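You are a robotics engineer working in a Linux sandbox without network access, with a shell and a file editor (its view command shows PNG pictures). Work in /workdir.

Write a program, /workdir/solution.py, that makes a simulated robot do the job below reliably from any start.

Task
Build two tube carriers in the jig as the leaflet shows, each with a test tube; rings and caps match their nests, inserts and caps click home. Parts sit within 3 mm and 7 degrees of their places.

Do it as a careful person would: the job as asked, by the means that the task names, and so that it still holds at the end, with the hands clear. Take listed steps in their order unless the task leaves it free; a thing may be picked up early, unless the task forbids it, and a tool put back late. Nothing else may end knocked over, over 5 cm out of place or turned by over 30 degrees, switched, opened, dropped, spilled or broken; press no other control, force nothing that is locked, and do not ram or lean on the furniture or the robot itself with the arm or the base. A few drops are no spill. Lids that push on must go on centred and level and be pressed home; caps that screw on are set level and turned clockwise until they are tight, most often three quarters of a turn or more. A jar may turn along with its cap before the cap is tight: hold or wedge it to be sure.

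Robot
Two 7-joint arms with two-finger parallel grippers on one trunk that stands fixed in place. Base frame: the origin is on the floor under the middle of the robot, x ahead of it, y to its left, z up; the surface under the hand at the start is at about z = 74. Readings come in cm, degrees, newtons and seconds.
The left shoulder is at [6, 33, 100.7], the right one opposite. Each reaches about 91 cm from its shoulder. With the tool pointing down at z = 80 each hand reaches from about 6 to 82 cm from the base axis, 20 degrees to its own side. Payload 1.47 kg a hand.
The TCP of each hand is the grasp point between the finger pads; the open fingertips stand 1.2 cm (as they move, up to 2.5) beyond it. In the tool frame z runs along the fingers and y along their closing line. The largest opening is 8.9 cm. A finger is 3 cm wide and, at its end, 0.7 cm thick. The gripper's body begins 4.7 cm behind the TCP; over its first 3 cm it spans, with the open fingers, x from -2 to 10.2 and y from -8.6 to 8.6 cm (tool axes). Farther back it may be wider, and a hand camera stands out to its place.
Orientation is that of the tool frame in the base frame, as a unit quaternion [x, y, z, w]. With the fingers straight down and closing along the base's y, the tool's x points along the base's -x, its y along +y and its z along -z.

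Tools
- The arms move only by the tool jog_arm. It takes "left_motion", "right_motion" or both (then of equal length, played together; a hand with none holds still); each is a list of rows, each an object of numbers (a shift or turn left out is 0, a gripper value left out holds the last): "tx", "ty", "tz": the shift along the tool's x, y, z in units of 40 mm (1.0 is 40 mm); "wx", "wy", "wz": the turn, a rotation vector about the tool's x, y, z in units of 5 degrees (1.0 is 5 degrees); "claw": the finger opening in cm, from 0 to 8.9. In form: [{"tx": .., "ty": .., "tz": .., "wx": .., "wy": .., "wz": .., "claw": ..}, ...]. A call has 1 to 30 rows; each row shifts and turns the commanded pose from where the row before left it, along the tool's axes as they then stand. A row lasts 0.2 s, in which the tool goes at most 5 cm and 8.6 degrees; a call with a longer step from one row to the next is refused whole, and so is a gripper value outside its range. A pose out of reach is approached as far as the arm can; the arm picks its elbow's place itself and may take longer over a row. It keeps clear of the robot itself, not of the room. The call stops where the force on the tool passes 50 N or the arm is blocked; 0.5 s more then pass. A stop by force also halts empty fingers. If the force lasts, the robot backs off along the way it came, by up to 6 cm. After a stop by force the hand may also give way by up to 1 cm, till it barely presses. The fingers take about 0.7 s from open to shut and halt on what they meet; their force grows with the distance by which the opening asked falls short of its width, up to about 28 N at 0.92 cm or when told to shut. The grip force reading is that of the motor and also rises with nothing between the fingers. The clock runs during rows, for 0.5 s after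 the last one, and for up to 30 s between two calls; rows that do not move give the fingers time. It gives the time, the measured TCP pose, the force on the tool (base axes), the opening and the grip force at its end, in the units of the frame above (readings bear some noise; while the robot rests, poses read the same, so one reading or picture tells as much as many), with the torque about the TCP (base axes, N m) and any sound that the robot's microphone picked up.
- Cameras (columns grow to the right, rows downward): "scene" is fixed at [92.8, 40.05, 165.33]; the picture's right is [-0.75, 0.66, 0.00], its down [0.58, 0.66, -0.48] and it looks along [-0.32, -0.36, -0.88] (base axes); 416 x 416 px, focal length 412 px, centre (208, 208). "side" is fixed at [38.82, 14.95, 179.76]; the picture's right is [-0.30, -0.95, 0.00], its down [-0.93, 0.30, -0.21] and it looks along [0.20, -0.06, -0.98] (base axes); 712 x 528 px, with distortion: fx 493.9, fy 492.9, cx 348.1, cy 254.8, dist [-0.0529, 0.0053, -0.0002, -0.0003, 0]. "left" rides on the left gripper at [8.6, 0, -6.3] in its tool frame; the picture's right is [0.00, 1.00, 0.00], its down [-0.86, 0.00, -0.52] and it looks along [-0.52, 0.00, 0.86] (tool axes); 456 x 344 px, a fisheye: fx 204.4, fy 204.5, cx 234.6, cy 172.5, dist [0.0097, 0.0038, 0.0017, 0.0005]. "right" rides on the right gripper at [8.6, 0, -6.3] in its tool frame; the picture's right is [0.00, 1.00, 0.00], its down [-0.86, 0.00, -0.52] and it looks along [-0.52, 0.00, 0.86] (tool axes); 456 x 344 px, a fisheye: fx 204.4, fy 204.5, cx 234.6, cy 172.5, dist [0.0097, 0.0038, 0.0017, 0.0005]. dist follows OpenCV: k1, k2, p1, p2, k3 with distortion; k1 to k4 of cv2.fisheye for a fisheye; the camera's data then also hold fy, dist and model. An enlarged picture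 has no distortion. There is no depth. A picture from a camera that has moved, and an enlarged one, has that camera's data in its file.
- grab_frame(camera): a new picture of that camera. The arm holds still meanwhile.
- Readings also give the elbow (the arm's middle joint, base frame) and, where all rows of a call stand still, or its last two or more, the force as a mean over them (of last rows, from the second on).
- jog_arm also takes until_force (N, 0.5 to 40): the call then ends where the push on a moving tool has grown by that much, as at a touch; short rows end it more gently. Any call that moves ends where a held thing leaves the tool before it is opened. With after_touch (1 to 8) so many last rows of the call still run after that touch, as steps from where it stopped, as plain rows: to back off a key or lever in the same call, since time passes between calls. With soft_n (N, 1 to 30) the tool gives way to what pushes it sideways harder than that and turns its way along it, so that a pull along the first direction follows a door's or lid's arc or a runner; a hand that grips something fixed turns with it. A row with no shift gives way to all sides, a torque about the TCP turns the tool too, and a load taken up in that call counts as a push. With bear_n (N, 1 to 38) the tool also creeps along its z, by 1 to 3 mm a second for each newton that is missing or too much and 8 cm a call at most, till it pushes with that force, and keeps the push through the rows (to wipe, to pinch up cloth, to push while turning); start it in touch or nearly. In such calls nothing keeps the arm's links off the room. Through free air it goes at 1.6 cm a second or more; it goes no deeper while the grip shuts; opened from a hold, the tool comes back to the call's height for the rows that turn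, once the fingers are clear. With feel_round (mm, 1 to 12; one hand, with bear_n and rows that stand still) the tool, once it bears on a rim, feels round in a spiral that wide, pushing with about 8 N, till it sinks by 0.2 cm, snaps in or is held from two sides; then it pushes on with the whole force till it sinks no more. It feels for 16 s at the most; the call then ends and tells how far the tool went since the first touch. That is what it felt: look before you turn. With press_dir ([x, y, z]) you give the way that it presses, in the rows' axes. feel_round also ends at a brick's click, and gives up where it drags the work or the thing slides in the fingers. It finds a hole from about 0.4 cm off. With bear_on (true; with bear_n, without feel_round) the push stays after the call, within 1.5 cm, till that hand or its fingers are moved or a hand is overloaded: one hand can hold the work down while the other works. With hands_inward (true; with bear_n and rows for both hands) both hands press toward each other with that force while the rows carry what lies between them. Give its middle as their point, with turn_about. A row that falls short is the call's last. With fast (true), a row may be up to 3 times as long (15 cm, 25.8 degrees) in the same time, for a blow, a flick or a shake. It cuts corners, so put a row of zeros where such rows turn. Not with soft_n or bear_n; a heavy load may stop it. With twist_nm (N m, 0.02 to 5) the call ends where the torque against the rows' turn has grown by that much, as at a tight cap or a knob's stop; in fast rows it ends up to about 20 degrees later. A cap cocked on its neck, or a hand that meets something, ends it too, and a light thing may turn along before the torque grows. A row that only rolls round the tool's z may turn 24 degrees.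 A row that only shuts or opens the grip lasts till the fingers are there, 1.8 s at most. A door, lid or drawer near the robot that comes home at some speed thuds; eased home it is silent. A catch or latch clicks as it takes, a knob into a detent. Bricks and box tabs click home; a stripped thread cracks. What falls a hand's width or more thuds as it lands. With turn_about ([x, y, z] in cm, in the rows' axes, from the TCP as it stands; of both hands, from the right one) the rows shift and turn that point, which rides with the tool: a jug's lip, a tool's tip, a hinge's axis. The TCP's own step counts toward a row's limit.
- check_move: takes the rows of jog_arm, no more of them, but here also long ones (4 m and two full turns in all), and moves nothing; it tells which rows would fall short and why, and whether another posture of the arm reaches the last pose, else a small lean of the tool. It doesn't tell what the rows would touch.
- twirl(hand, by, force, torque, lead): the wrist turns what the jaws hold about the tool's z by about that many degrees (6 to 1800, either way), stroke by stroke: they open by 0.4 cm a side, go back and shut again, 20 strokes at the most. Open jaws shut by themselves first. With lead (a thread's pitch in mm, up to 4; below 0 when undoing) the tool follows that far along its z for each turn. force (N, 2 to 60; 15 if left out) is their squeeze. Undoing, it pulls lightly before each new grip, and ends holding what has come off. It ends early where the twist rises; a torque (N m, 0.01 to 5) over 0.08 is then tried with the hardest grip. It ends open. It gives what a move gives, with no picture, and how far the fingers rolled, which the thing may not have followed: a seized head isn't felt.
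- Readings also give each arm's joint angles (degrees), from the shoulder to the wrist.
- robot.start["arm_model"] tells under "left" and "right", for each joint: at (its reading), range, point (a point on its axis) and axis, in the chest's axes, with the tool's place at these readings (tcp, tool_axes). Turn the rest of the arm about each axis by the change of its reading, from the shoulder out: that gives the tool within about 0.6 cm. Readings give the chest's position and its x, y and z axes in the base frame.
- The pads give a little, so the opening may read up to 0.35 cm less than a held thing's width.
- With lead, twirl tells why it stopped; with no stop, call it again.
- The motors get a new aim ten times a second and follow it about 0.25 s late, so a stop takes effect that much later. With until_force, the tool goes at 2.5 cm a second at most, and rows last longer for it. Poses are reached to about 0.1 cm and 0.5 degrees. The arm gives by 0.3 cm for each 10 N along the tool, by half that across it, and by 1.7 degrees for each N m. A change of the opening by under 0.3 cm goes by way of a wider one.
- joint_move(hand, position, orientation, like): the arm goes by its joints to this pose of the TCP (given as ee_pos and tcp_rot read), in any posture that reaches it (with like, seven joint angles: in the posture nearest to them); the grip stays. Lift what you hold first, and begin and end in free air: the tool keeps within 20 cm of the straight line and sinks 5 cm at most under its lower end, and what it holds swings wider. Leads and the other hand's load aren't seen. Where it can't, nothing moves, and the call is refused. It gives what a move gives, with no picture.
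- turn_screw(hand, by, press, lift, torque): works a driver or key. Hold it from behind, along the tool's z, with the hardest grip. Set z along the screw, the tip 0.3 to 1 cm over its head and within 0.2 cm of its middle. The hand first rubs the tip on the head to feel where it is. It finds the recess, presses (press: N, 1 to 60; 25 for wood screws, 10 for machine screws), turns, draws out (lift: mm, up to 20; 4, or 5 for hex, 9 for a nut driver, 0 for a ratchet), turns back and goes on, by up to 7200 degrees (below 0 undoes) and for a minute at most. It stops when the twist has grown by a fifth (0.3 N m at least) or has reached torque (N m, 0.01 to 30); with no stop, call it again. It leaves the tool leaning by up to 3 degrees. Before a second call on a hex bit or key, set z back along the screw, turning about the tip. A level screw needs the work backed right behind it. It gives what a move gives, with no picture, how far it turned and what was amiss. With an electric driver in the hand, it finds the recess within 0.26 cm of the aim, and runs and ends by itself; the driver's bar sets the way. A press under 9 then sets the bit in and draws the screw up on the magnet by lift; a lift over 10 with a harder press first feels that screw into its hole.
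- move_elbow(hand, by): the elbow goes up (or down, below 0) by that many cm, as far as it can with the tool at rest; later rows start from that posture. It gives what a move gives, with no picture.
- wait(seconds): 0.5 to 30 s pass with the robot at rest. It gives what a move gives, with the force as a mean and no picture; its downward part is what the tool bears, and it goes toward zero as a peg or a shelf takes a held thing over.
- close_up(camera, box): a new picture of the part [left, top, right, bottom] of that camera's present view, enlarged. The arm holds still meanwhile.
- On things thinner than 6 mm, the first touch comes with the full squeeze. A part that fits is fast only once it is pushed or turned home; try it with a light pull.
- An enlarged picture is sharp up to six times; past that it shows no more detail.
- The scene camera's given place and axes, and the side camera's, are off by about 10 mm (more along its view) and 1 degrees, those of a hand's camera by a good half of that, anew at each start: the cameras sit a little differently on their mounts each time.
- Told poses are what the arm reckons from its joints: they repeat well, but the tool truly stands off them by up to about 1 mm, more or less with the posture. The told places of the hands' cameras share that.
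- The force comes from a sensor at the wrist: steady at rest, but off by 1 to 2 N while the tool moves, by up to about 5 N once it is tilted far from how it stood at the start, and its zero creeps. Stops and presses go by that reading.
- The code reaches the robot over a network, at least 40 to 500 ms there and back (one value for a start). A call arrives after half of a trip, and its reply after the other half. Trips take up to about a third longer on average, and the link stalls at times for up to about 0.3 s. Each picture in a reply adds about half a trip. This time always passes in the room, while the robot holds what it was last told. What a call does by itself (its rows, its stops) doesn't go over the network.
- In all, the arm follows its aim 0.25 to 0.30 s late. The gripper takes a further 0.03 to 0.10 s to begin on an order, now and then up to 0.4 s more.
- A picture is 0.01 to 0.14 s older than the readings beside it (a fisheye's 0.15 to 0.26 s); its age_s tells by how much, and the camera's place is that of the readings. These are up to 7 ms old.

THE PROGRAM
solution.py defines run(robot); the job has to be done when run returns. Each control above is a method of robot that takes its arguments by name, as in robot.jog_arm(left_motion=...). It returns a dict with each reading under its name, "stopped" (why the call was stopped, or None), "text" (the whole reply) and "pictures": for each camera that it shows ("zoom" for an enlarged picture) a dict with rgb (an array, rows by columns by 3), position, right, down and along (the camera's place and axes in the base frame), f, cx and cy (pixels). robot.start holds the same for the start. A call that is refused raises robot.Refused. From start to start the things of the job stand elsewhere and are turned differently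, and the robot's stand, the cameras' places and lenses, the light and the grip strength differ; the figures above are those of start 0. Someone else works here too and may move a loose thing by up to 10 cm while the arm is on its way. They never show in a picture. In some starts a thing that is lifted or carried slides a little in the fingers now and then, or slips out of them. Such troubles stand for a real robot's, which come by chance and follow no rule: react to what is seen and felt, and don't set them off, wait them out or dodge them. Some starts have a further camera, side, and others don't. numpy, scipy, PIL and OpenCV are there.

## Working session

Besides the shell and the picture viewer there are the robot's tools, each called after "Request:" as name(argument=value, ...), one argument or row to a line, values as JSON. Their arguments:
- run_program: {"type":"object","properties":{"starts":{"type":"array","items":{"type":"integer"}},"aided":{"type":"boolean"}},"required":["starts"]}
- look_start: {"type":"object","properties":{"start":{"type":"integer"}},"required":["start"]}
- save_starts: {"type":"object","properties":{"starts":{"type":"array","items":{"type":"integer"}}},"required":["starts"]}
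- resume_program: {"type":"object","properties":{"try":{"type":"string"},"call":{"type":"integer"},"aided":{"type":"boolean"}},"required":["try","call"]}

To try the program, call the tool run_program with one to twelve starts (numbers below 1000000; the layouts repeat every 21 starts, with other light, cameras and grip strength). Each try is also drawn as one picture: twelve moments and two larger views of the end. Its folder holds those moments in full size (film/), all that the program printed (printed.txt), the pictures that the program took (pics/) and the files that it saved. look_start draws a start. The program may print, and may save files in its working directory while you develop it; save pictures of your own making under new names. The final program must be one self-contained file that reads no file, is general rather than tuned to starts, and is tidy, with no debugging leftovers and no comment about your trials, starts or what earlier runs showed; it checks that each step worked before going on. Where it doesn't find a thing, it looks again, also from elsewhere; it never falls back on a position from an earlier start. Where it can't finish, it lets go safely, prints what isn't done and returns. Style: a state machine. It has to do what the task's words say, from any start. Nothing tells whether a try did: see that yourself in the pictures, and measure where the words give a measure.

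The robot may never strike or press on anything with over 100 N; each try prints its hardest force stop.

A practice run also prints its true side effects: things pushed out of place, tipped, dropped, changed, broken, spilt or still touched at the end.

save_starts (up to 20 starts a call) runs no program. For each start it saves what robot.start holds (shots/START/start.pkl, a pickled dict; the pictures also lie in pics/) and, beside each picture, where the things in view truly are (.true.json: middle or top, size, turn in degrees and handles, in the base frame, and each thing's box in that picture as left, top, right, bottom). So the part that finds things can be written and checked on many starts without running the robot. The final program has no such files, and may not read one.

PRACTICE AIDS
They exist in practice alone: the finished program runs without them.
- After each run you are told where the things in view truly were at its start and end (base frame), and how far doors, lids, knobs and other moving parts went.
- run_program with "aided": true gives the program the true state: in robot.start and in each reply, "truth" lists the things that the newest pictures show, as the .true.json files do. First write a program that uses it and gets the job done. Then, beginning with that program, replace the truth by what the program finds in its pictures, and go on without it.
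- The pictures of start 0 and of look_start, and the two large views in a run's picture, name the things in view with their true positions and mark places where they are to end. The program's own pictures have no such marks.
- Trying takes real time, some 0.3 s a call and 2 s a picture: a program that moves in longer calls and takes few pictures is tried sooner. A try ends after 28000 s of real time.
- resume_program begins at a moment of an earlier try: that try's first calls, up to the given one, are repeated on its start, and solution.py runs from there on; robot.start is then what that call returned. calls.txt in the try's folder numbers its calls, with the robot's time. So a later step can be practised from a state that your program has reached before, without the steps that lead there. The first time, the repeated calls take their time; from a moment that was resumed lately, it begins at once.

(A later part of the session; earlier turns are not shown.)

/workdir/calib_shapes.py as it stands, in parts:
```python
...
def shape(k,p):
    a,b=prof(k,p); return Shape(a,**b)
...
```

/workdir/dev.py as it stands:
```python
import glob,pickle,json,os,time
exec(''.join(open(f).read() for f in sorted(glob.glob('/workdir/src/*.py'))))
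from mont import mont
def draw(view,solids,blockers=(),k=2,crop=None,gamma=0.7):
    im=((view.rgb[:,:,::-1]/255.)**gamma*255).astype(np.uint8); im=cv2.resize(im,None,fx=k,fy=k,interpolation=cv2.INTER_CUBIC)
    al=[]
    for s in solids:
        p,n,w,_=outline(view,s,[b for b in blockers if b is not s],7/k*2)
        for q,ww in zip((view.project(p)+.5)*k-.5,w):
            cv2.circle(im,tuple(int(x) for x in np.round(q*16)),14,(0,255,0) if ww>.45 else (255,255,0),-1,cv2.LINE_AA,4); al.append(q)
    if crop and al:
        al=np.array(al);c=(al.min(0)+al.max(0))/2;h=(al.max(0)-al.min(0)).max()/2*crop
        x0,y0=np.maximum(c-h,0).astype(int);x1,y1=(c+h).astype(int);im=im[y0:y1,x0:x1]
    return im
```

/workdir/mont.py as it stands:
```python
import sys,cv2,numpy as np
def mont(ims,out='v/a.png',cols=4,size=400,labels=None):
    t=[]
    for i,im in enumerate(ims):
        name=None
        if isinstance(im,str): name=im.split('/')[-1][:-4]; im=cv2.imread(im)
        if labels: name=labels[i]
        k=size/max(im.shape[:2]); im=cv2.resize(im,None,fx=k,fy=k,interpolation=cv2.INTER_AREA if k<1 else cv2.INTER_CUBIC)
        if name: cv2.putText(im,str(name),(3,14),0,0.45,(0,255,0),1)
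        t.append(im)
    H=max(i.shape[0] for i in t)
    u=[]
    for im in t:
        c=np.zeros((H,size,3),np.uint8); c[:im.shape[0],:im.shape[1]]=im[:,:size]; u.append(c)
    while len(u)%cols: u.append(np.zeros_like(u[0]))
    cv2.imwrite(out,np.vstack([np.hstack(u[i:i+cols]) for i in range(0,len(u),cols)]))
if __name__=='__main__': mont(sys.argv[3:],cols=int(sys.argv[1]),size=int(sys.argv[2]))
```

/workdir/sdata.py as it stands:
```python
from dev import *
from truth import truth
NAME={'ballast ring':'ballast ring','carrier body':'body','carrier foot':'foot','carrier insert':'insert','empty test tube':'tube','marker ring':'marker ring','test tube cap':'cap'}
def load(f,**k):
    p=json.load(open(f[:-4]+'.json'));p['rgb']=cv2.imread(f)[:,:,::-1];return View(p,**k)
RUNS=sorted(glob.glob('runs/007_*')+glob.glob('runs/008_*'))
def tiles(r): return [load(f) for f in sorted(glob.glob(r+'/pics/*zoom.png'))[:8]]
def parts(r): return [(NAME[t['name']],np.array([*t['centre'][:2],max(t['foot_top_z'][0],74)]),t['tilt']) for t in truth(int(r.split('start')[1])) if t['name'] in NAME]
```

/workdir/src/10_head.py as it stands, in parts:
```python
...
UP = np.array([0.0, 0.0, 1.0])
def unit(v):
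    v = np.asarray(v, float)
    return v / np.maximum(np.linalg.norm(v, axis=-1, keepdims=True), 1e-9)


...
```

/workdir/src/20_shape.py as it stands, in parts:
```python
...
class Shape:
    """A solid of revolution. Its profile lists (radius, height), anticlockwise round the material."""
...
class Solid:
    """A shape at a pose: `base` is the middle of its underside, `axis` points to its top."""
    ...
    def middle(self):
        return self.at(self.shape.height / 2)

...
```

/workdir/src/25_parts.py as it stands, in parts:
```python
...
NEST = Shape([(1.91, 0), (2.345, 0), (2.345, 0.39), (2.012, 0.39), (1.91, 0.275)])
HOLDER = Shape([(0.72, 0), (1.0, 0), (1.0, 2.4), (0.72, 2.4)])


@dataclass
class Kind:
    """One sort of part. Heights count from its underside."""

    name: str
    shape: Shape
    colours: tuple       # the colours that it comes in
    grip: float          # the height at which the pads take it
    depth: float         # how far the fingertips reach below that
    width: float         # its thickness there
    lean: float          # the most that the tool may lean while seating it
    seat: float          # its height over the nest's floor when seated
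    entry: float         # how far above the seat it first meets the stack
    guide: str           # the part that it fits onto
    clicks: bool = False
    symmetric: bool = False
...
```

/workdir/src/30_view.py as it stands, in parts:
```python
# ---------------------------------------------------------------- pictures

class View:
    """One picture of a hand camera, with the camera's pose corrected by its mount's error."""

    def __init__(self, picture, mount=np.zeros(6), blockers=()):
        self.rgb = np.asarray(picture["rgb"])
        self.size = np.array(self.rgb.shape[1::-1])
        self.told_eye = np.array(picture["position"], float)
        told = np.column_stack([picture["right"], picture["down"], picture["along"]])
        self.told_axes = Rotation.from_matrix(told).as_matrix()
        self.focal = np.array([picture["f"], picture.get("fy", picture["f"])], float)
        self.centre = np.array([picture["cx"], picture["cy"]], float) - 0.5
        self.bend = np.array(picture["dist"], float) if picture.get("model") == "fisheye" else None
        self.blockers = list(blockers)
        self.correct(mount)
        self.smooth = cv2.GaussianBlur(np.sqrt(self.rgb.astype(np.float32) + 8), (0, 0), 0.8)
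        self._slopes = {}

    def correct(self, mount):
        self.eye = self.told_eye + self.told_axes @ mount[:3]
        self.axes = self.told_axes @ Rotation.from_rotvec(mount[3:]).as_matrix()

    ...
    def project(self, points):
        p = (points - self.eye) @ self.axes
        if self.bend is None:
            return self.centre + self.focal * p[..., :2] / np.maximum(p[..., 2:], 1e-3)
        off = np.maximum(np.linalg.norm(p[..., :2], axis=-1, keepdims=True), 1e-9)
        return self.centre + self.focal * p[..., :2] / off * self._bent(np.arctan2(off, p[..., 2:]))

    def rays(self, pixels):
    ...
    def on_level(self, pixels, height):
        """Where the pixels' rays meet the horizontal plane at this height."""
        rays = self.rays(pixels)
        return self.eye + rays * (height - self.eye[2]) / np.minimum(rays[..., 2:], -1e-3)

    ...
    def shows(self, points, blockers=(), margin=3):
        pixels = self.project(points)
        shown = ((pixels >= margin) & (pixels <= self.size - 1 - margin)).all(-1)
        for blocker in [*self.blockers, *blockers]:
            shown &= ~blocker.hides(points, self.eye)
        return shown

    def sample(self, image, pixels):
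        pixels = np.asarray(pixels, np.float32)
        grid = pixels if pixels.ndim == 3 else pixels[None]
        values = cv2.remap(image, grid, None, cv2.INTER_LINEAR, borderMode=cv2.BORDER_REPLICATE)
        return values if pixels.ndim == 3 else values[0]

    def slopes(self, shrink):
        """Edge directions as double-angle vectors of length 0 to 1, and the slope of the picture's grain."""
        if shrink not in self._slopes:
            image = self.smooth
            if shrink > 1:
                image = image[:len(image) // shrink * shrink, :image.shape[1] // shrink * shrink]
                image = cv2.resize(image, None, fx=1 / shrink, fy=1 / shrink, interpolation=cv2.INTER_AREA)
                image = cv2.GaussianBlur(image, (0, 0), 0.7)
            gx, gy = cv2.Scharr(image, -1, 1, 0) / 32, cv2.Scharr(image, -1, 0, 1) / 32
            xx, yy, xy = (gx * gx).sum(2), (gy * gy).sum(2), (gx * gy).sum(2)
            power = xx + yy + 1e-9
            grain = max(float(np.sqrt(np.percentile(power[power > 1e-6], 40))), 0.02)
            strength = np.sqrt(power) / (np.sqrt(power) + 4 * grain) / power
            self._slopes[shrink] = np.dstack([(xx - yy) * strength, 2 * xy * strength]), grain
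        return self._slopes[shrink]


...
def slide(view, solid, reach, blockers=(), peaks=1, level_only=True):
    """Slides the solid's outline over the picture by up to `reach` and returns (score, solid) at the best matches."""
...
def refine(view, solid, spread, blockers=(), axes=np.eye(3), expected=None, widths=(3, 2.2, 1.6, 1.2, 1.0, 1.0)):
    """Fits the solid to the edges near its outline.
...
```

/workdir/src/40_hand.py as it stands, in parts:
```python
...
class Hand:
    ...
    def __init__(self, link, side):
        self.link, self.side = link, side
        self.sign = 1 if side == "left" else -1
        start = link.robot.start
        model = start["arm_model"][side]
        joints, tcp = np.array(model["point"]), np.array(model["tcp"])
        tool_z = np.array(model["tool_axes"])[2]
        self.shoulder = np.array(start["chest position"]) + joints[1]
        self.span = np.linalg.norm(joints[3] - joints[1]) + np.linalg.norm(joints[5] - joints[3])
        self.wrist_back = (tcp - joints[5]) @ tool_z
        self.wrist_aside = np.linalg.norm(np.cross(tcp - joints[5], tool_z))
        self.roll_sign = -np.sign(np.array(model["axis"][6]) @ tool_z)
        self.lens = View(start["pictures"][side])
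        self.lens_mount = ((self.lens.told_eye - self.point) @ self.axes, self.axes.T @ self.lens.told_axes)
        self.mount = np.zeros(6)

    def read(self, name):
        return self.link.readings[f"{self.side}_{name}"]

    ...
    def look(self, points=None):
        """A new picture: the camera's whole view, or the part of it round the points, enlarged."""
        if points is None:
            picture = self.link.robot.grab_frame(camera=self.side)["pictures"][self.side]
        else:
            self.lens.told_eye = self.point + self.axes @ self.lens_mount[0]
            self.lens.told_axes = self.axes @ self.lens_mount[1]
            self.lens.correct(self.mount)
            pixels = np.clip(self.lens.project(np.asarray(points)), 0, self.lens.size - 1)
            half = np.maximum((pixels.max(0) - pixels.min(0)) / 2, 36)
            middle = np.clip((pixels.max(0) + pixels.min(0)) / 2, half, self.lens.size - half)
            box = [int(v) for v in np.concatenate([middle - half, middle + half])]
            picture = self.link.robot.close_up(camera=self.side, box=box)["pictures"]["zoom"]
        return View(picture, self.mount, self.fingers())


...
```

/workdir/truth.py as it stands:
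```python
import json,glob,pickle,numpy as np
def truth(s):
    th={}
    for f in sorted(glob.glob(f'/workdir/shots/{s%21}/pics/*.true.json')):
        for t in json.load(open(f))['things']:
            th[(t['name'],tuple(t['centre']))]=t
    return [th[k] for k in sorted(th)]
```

View /workdir/v/a.png

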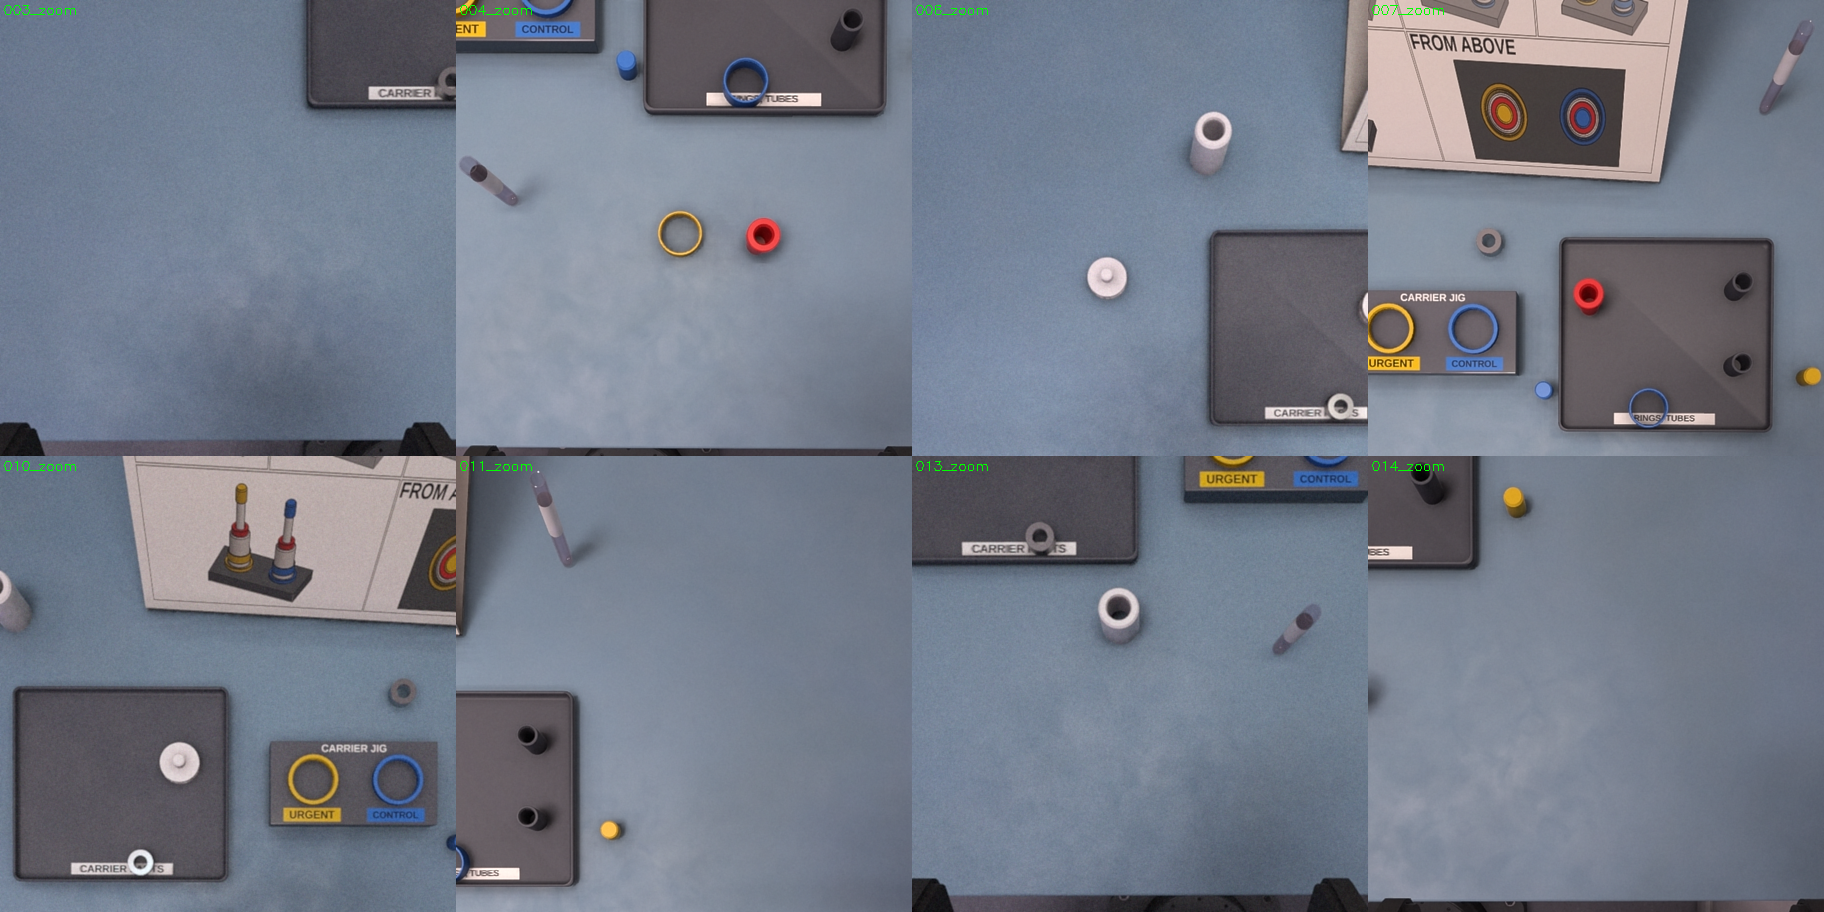

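View /workdir/runs/007_start11/film.png

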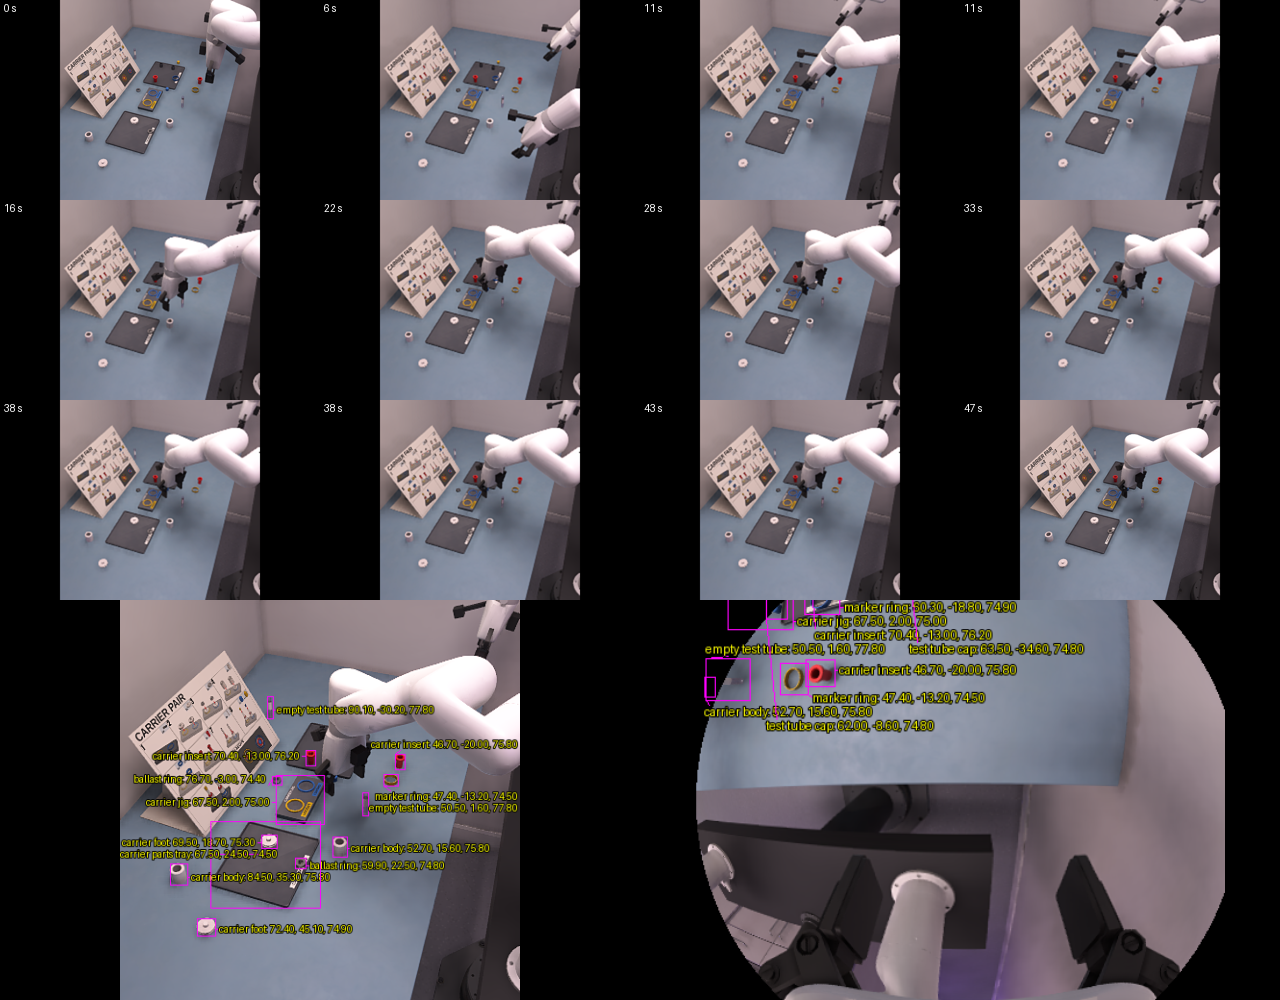

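```bash
cd /workdir && cat > t.py <<'E'
from sdata import *
for s in range(20):
    T=truth(s);tr=[t for t in T if t['name'].startswith('ring and')]
    c=np.array(tr[0]['centre'][:2]) if tr else np.zeros(2)
    print(s,[( (np.array(t['centre'][:2])-c).round(1).tolist(),t['foot_top_z'][0]) for t in T if 'empty' in t['name']],end=' | ')
xs=np.arange(26,104,.2);ys=np.arange(-66,66,.2)
G=np.stack([*np.meshgrid(xs,ys,indexing='ij'),np.full((len(xs),len(ys)),74.5)],-1)[::-1,::-1]
ims=[]
for r in RUNS:
    V=tiles(r);ref=[np.median(np.concatenate([v.rgb.reshape(-1,3) for v in V[k::2]]),0) for k in(0,1)]
    best=np.full(G.shape[:2],1e9);O=np.zeros(G.shape)
    for i,v in enumerate(V):
        px=v.project(G);ok=((px>=0)&(px<=v.size-1)).all(-1);d=np.where(ok,np.linalg.norm(G-v.eye,axis=-1),1e9)
        c=v.sample(np.log((v.rgb+6.)/(ref[i%2]+6)).astype(np.float32),px);m=d<best;O[m]=c[m];best=np.minimum(best,d)
    ims.append(np.clip(np.exp(O)*[95,118,140],0,255).astype(np.uint8)[:,:,::-1].copy())
mont(ims[:9],cols=3,size=600)
E
python3 t.py
```

```text
0 [([-0.3, 5.1], 74.4), ([10.3, -5.5], 74.0)] | 1 [([65.7, -2.9], 74.0), ([72.3, 0.7], 74.0)] | 2 [([-10.1, 9.9], 74.0), ([13.3, -13.3], 74.0)] | 3 [([-13.4, 26.5], 74.0), ([7.5, 11.1], 74.0)] | 4 [([-8.6, -4.6], 74.4), ([8.6, 18.3], 74.0)] | 5 [([-17.2, 7.1], 74.0), ([0.9, 2.1], 74.4)] | 6 [([5.3, 4.9], 74.4), ([14.2, -7.3], 74.0)] | 7 [([38.7, -33.4], 74.0), ([57.4, -31.6], 74.4)] | 8 [([46.1, -2.5], 74.0), ([48.3, -23.9], 74.0)] | 9 [([-11.4, 13.9], 74.0), ([9.2, -17.0], 74.0)] | 10 [([40.6, -24.4], 74.0), ([71.8, -12.5], 74.0)] | 11 [([-17.0, 22.1], 74.0), ([22.6, -9.7], 74.0)] | 12 [([43.0, -33.5], 74.0), ([61.1, -23.5], 74.4)] | 13 [([-17.4, 4.6], 74.0), ([-0.8, -9.5], 74.4)] | 14 [([41.3, 0.9], 74.0), ([63.4, -33.5], 74.4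)] | 15 [([48.9, -18.1], 74.4), ([57.4, -29.6], 74.4)] | 16 [([42.0, 4.7], 74.0), ([43.9, -32.4], 74.0)] | 17 [([-10.2, 5.2], 74.0), ([2.3, 3.4], 74.4)] | 18 [([38.2, -19.9], 74.0), ([52.3, -25.0], 74.0)] | 19 [([65.3, -26.3], 74.4), ([81.7, -31.3], 74.0)] | 
```

View /workdir/v/a.png

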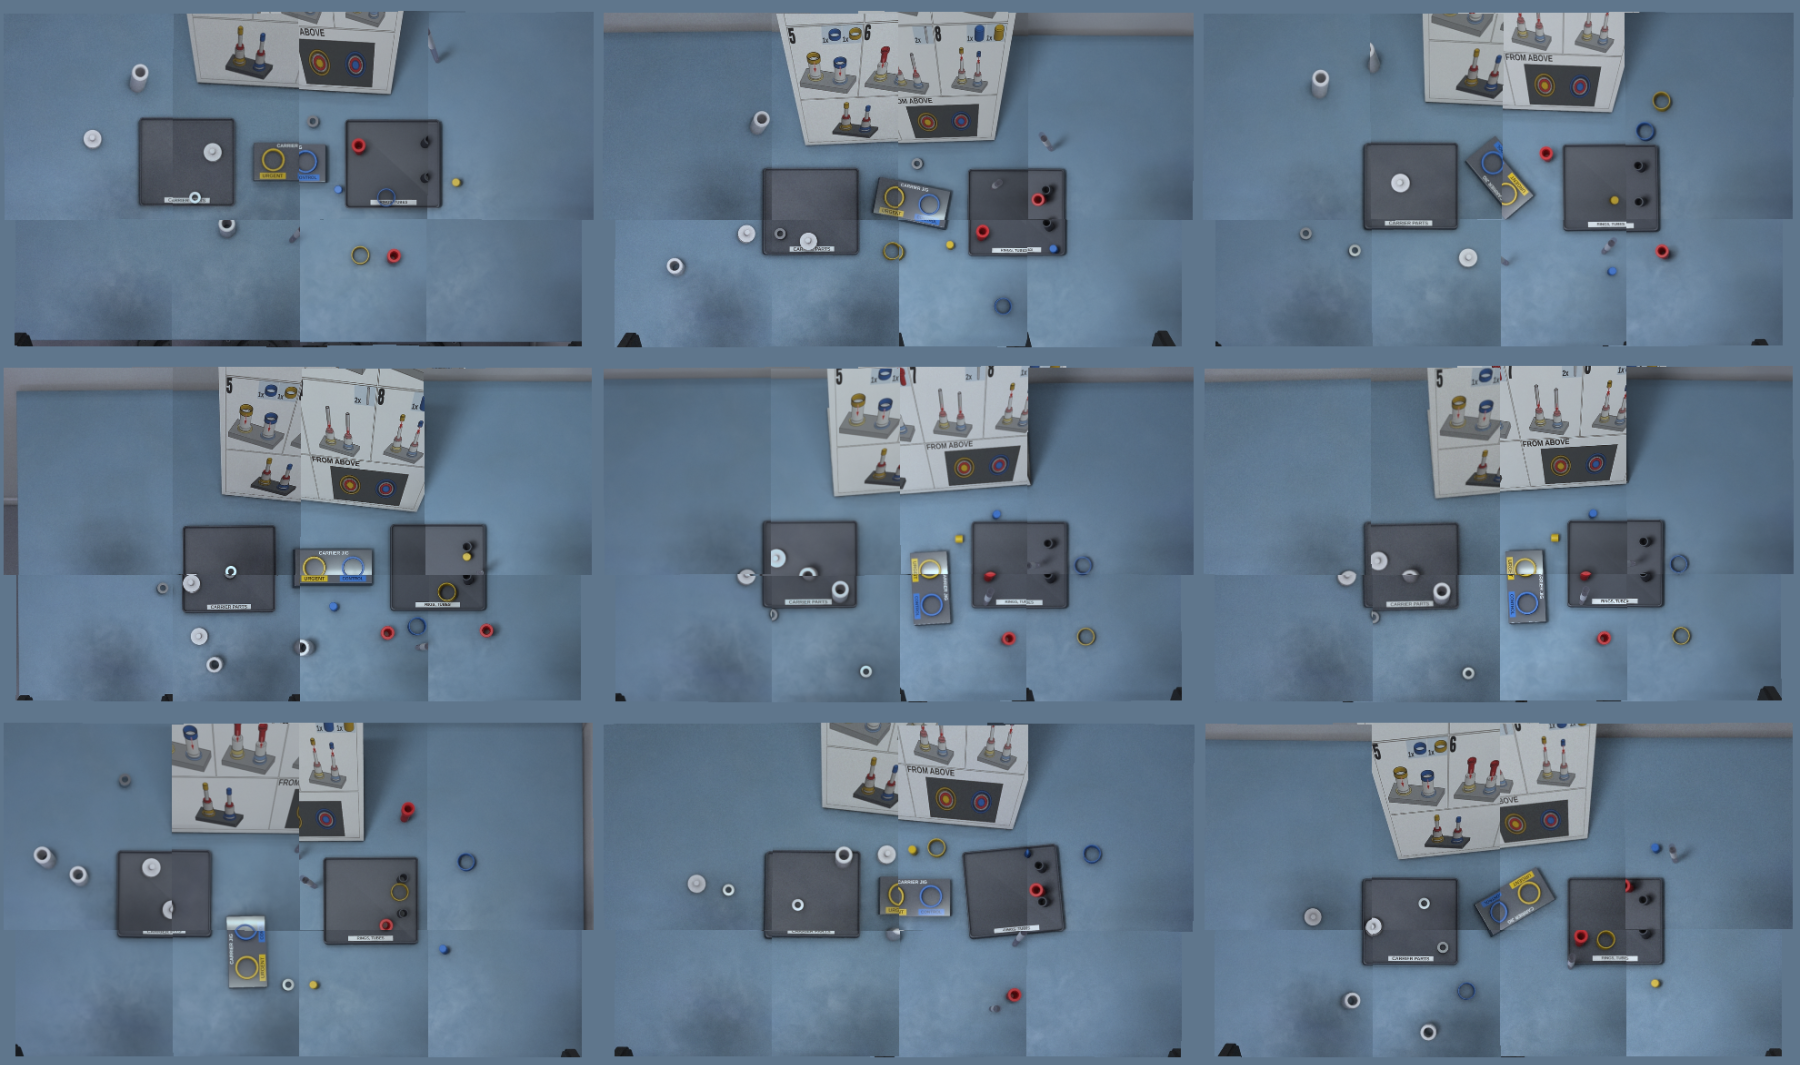

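```bash
cd /workdir && cat > t.py <<'E'
from sdata import *
V=tiles(RUNS[0])
# leaflet lean from side edge pixels (tile 007: right edge; tile 010: left edge)
for v,c,o,top in((V[3],(1660-1368,180),(1400-1368,165),(1693-1368,2)),(V[4],(147,608-456),(440,622-456),(124,2))):
    c=v.on_level(np.array(c,float),74);o=v.on_level(np.array(o,float),74);d=unit(o-c);back=np.cross(d,UP);back*=np.sign(back[0])
    r=v.rays(np.array(top,float));t=((c-v.eye)@d)/(r@d);p=v.eye+t*r
    print(c,p,np.degrees(np.arctan2((p-c)@back,p[2]-74)))
ims=[]
for r in RUNS[:6]:
    T=[t for t in truth(int(r.split('start')[1])) if t['name'].startswith('ring and')]
    if not T: continue
    c=np.array(T[0]['centre'])
    for dx in(-4,4):
        s=Solid(HOLDER,np.array([c[0]+dx,c[1]-7,74.4]))
        for v in tiles(r):
            if v.shows(s.middle[None],margin=30)[0]:
                sc,q=slide(v,s,1.8)[0];f=refine(v,q,[.3,.3,.01,0,0,0]);ims.append(draw(v,[f.solid],k=5,crop=1.6,gamma=.5));print(round(sc,2),round(f.quality,2),end='; ')
mont(ims[:12],cols=6,size=230)
E
python3 t.py
```

```text
[ 83.68732012 -20.24652623  74.        ] [ 87.77986198 -20.46830871  85.86281112] 19.059796517503955
[86.11530971 22.44820015 74.        ] [90.97535475 22.2265866  82.76610051] 29.029821581532463
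0.72 0.68; 0.66 0.66; 0.63 0.56; 0.71 0.63; 0.73 0.66; 0.65 0.63; 0.56 0.62; 0.72 0.53; 0.69 0.43; 0.68 0.45; 0.68 0.65; 0.56 0.45; 0.51 0.58; 
```

View /workdir/v/a.png

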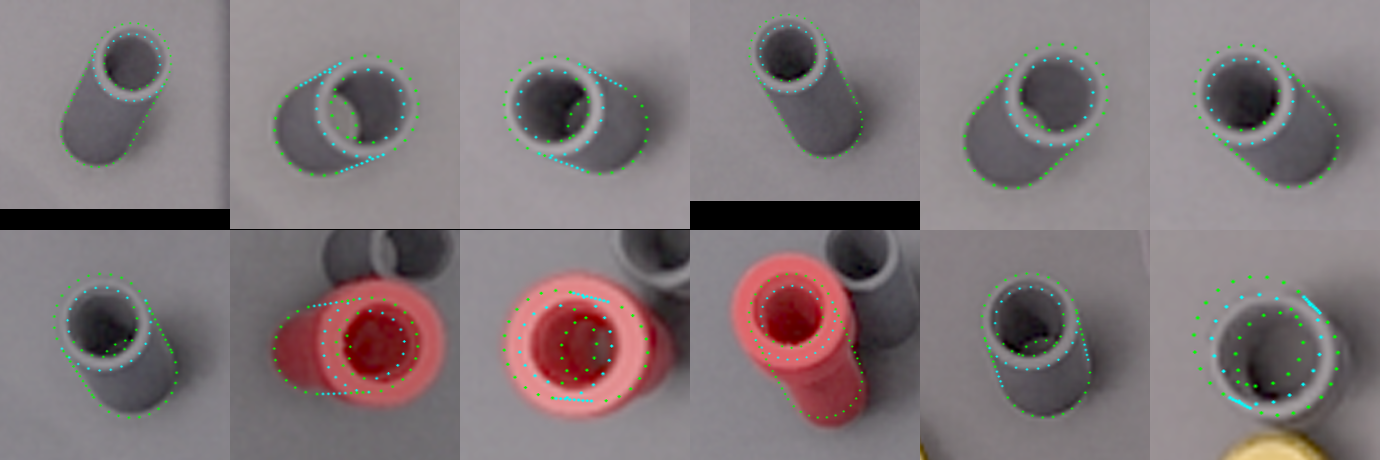

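```bash
cd /workdir && python3 mont.py 2 832 runs/007_start11/pics/000_scene.png runs/008_start22/pics/000_scene.png
```

```text
(no output)
```

View /workdir/v/a.png

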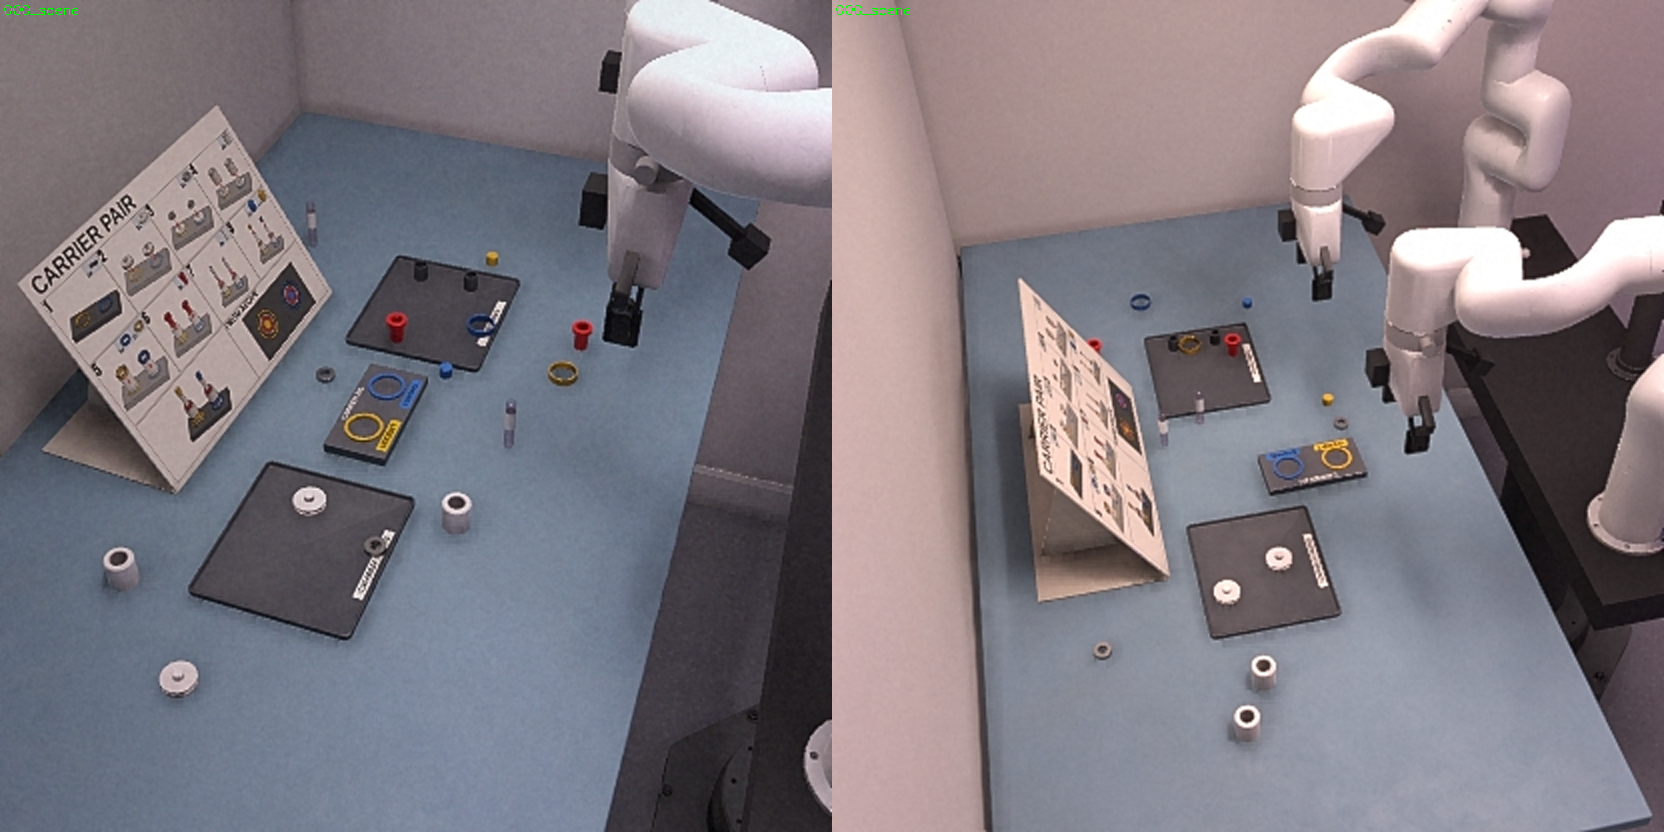

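```bash
cd /workdir && cat > t.py <<'E'
from sdata import *
for f,off,a,b,ta,tb,bk in(('runs/007_start11',0,(176,491),(331,295),(18,286),(217,106),(43,451)),('runs/008_start22',832,(1168,578),(1130,395),(1040,478),(1019,279),(1039,601))):
    v=load(f+'/pics/000_scene.png');P=lambda p:(np.array(p,float)-[off,0])/2
    A,B=v.on_level(P(a),74),v.on_level(P(b),74);d=unit(B-A);back=np.cross(d,UP);back*=np.sign(back[0])
    r=v.rays(P(ta));p=v.eye+r*((A-v.eye)@d)/(r@d)
    print(A.round(1),B.round(1),np.linalg.norm(A-B),p.round(1),np.degrees(np.arctan2((p-A)@back,p[2]-74)),(v.on_level(P(bk),74)-A)@back)
E
python3 t.py
```

```text
[86.6 20.8 74. ] [ 84.5 -21.7  74. ] 42.532461277038855 [102.1  20.   99.7] 31.266874935228195 18.820248780767326
[74.1 33.3 74. ] [74.6 -5.4 74. ] 38.6790444242051 [89.3 33.5 99.6] 30.648355165500245 18.628684256864922
```

```bash
cd /workdir && python3 - <<'E'
import re
p='src/30_view.py';s=open(p).read()
s=s.replace('''class View:
    """One picture of a hand camera, with the camera's pose corrected by its mount's error."""

    def __init__(self, picture, mount=np.zeros(6), blockers=()):
        self.rgb = np.asarray(picture["rgb"])
''','''@dataclass
class Camera:
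    """What has been learnt about a hand camera: its mount's error (shift, turn) and how it renders the table."""

    mount: np.ndarray = field(default_factory=lambda: np.zeros(6))
    table_colour: np.ndarray = None


class View:
    """One picture of a hand camera, with the camera's pose corrected by its mount's error."""

    def __init__(self, picture, camera, blockers=()):
        self.camera = camera
        self.rgb = np.asarray(picture["rgb"])
''')
s=s.replace('''        self.correct(mount)
        self.smooth''','''        self.correct(camera.mount)
        self.smooth''')
s=s.replace('''    def slopes(self, shrink):''','''    def tints(self, pixels):
        """How much warmer, greener and lighter than the table the pixels are, as logarithms."""
        ratio = np.log(self.sample(self.smooth, pixels) ** 2 / (self.camera.table_colour + 8))
        red, green, blue = np.moveaxis(ratio, -1, 0)
        return red - blue, green - (red + blue) / 2, (red + green + blue) / 3

    def coloured(self, pixels, colour):
        return COLOURS[colour](*self.tints(pixels))

    def slopes(self, shrink):''')
s=s.replace('''# ---------------------------------------------------------------- pictures
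''','''# ---------------------------------------------------------------- pictures

COLOURS = {
    "table": lambda warm, green, light: (abs(warm) < 0.1) & (abs(green) < 0.08),
    "white": lambda warm, green, light: (abs(warm - 0.26) < 0.19) & (abs(green) < 0.14) & (light > -0.5),
    "steel": lambda warm, green, light: (abs(warm - 0.2) < 0.22) & (abs(green) < 0.14),
    "black": lambda warm, green, light: (abs(warm - 0.2) < 0.22) & (abs(green) < 0.14) & (light < -0.1),
    "red": lambda warm, green, light: (warm > 0.6) & (green < -0.2),
    "yellow": lambda warm, green, light: (warm > 0.5) & (green > 0.03),
    "blue": lambda warm, green, light: warm < -0.16,
}

''')
open(p,'w').write(s)
p='src/40_hand.py';s=open(p).read()
s=s.replace('''        self.lens = View(start["pictures"][side])
''','''        self.camera = Camera()
        self.lens = View(start["pictures"][side], self.camera)
''').replace('''        self.mount = np.zeros(6)
''','').replace('self.lens.correct(self.mount)','self.lens.correct(self.camera.mount)').replace('View(picture, self.mount,','View(picture, self.camera,')
open(p,'w').write(s)
p='src/25_parts.py';s=open(p).read()
s=s.replace('HOLDER = Shape([(0.72, 0), (1.0, 0), (1.0, 2.4), (0.72, 2.4)])','HOLDER = Shape([(0.74, 0), (0.96, 0), (0.96, 2.4), (0.74, 2.4)])\nLEAFLET_LEAN, LEAFLET_LENGTH, LEAFLET_DEPTH = 28.0, 31.0, 19.0')
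open(p,'w').write(s)
E
cat > sdata.py <<'E'
from dev import *
from truth import truth
NAME={'ballast ring':'ballast ring','carrier body':'body','carrier foot':'foot','carrier insert':'insert','empty test tube':'tube','marker ring':'marker ring','test tube cap':'cap'}
def load(f,cam=None,**k):
    p=json.load(open(f[:-4]+'.json'));p['rgb']=cv2.imread(f)[:,:,::-1];return View(p,cam or Camera(),**k)
RUNS=sorted(glob.glob('runs/007_*')+glob.glob('runs/008_*'))
def tiles(r):
    C=[Camera(),Camera()]
    V=[load(f,C[i%2]) for i,f in enumerate(sorted(glob.glob(r+'/pics/*zoom.png'))[:8])]
    for k in(0,1): C[k].table_colour=np.median(np.concatenate([v.rgb.reshape(-1,3) for v in V[k::2]]),0)
    return V
def parts(r): return [(NAME[t['name']],np.array([*t['centre'][:2],max(t['foot_top_z'][0],74)]),t['tilt']) for t in truth(int(r.split('start')[1])) if t['name'] in NAME]
E
cat > t.py <<'E'
from sdata import *
xs=np.arange(26,104,.2);ys=np.arange(-66,66,.2)
G=np.stack([*np.meshgrid(xs,ys,indexing='ij'),np.full((len(xs),len(ys)),74.5)],-1)[::-1,::-1]
ims=[]
for r in RUNS:
    V=tiles(r)
    best=np.full(G.shape[:2],1e9);O=np.zeros(G.shape,np.uint8)
    for i,v in enumerate(V):
        px=v.project(G);ok=((px>=0)&(px<=v.size-1)).all(-1);d=np.where(ok,np.linalg.norm(G-v.eye,axis=-1),1e9)
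        w,g,l=v.tints(px);c=np.dstack([v.coloured(px,'table')*120,np.clip(l*150+100,0,255)*~v.coloured(px,'table'),np.clip(w*600,0,255)]);m=d<best;O[m]=c[m];best=np.minimum(best,d)
    ims.append(O)
mont(ims[:11],cols=4,size=440)
E
python3 t.py
```

```text
(no output)
```

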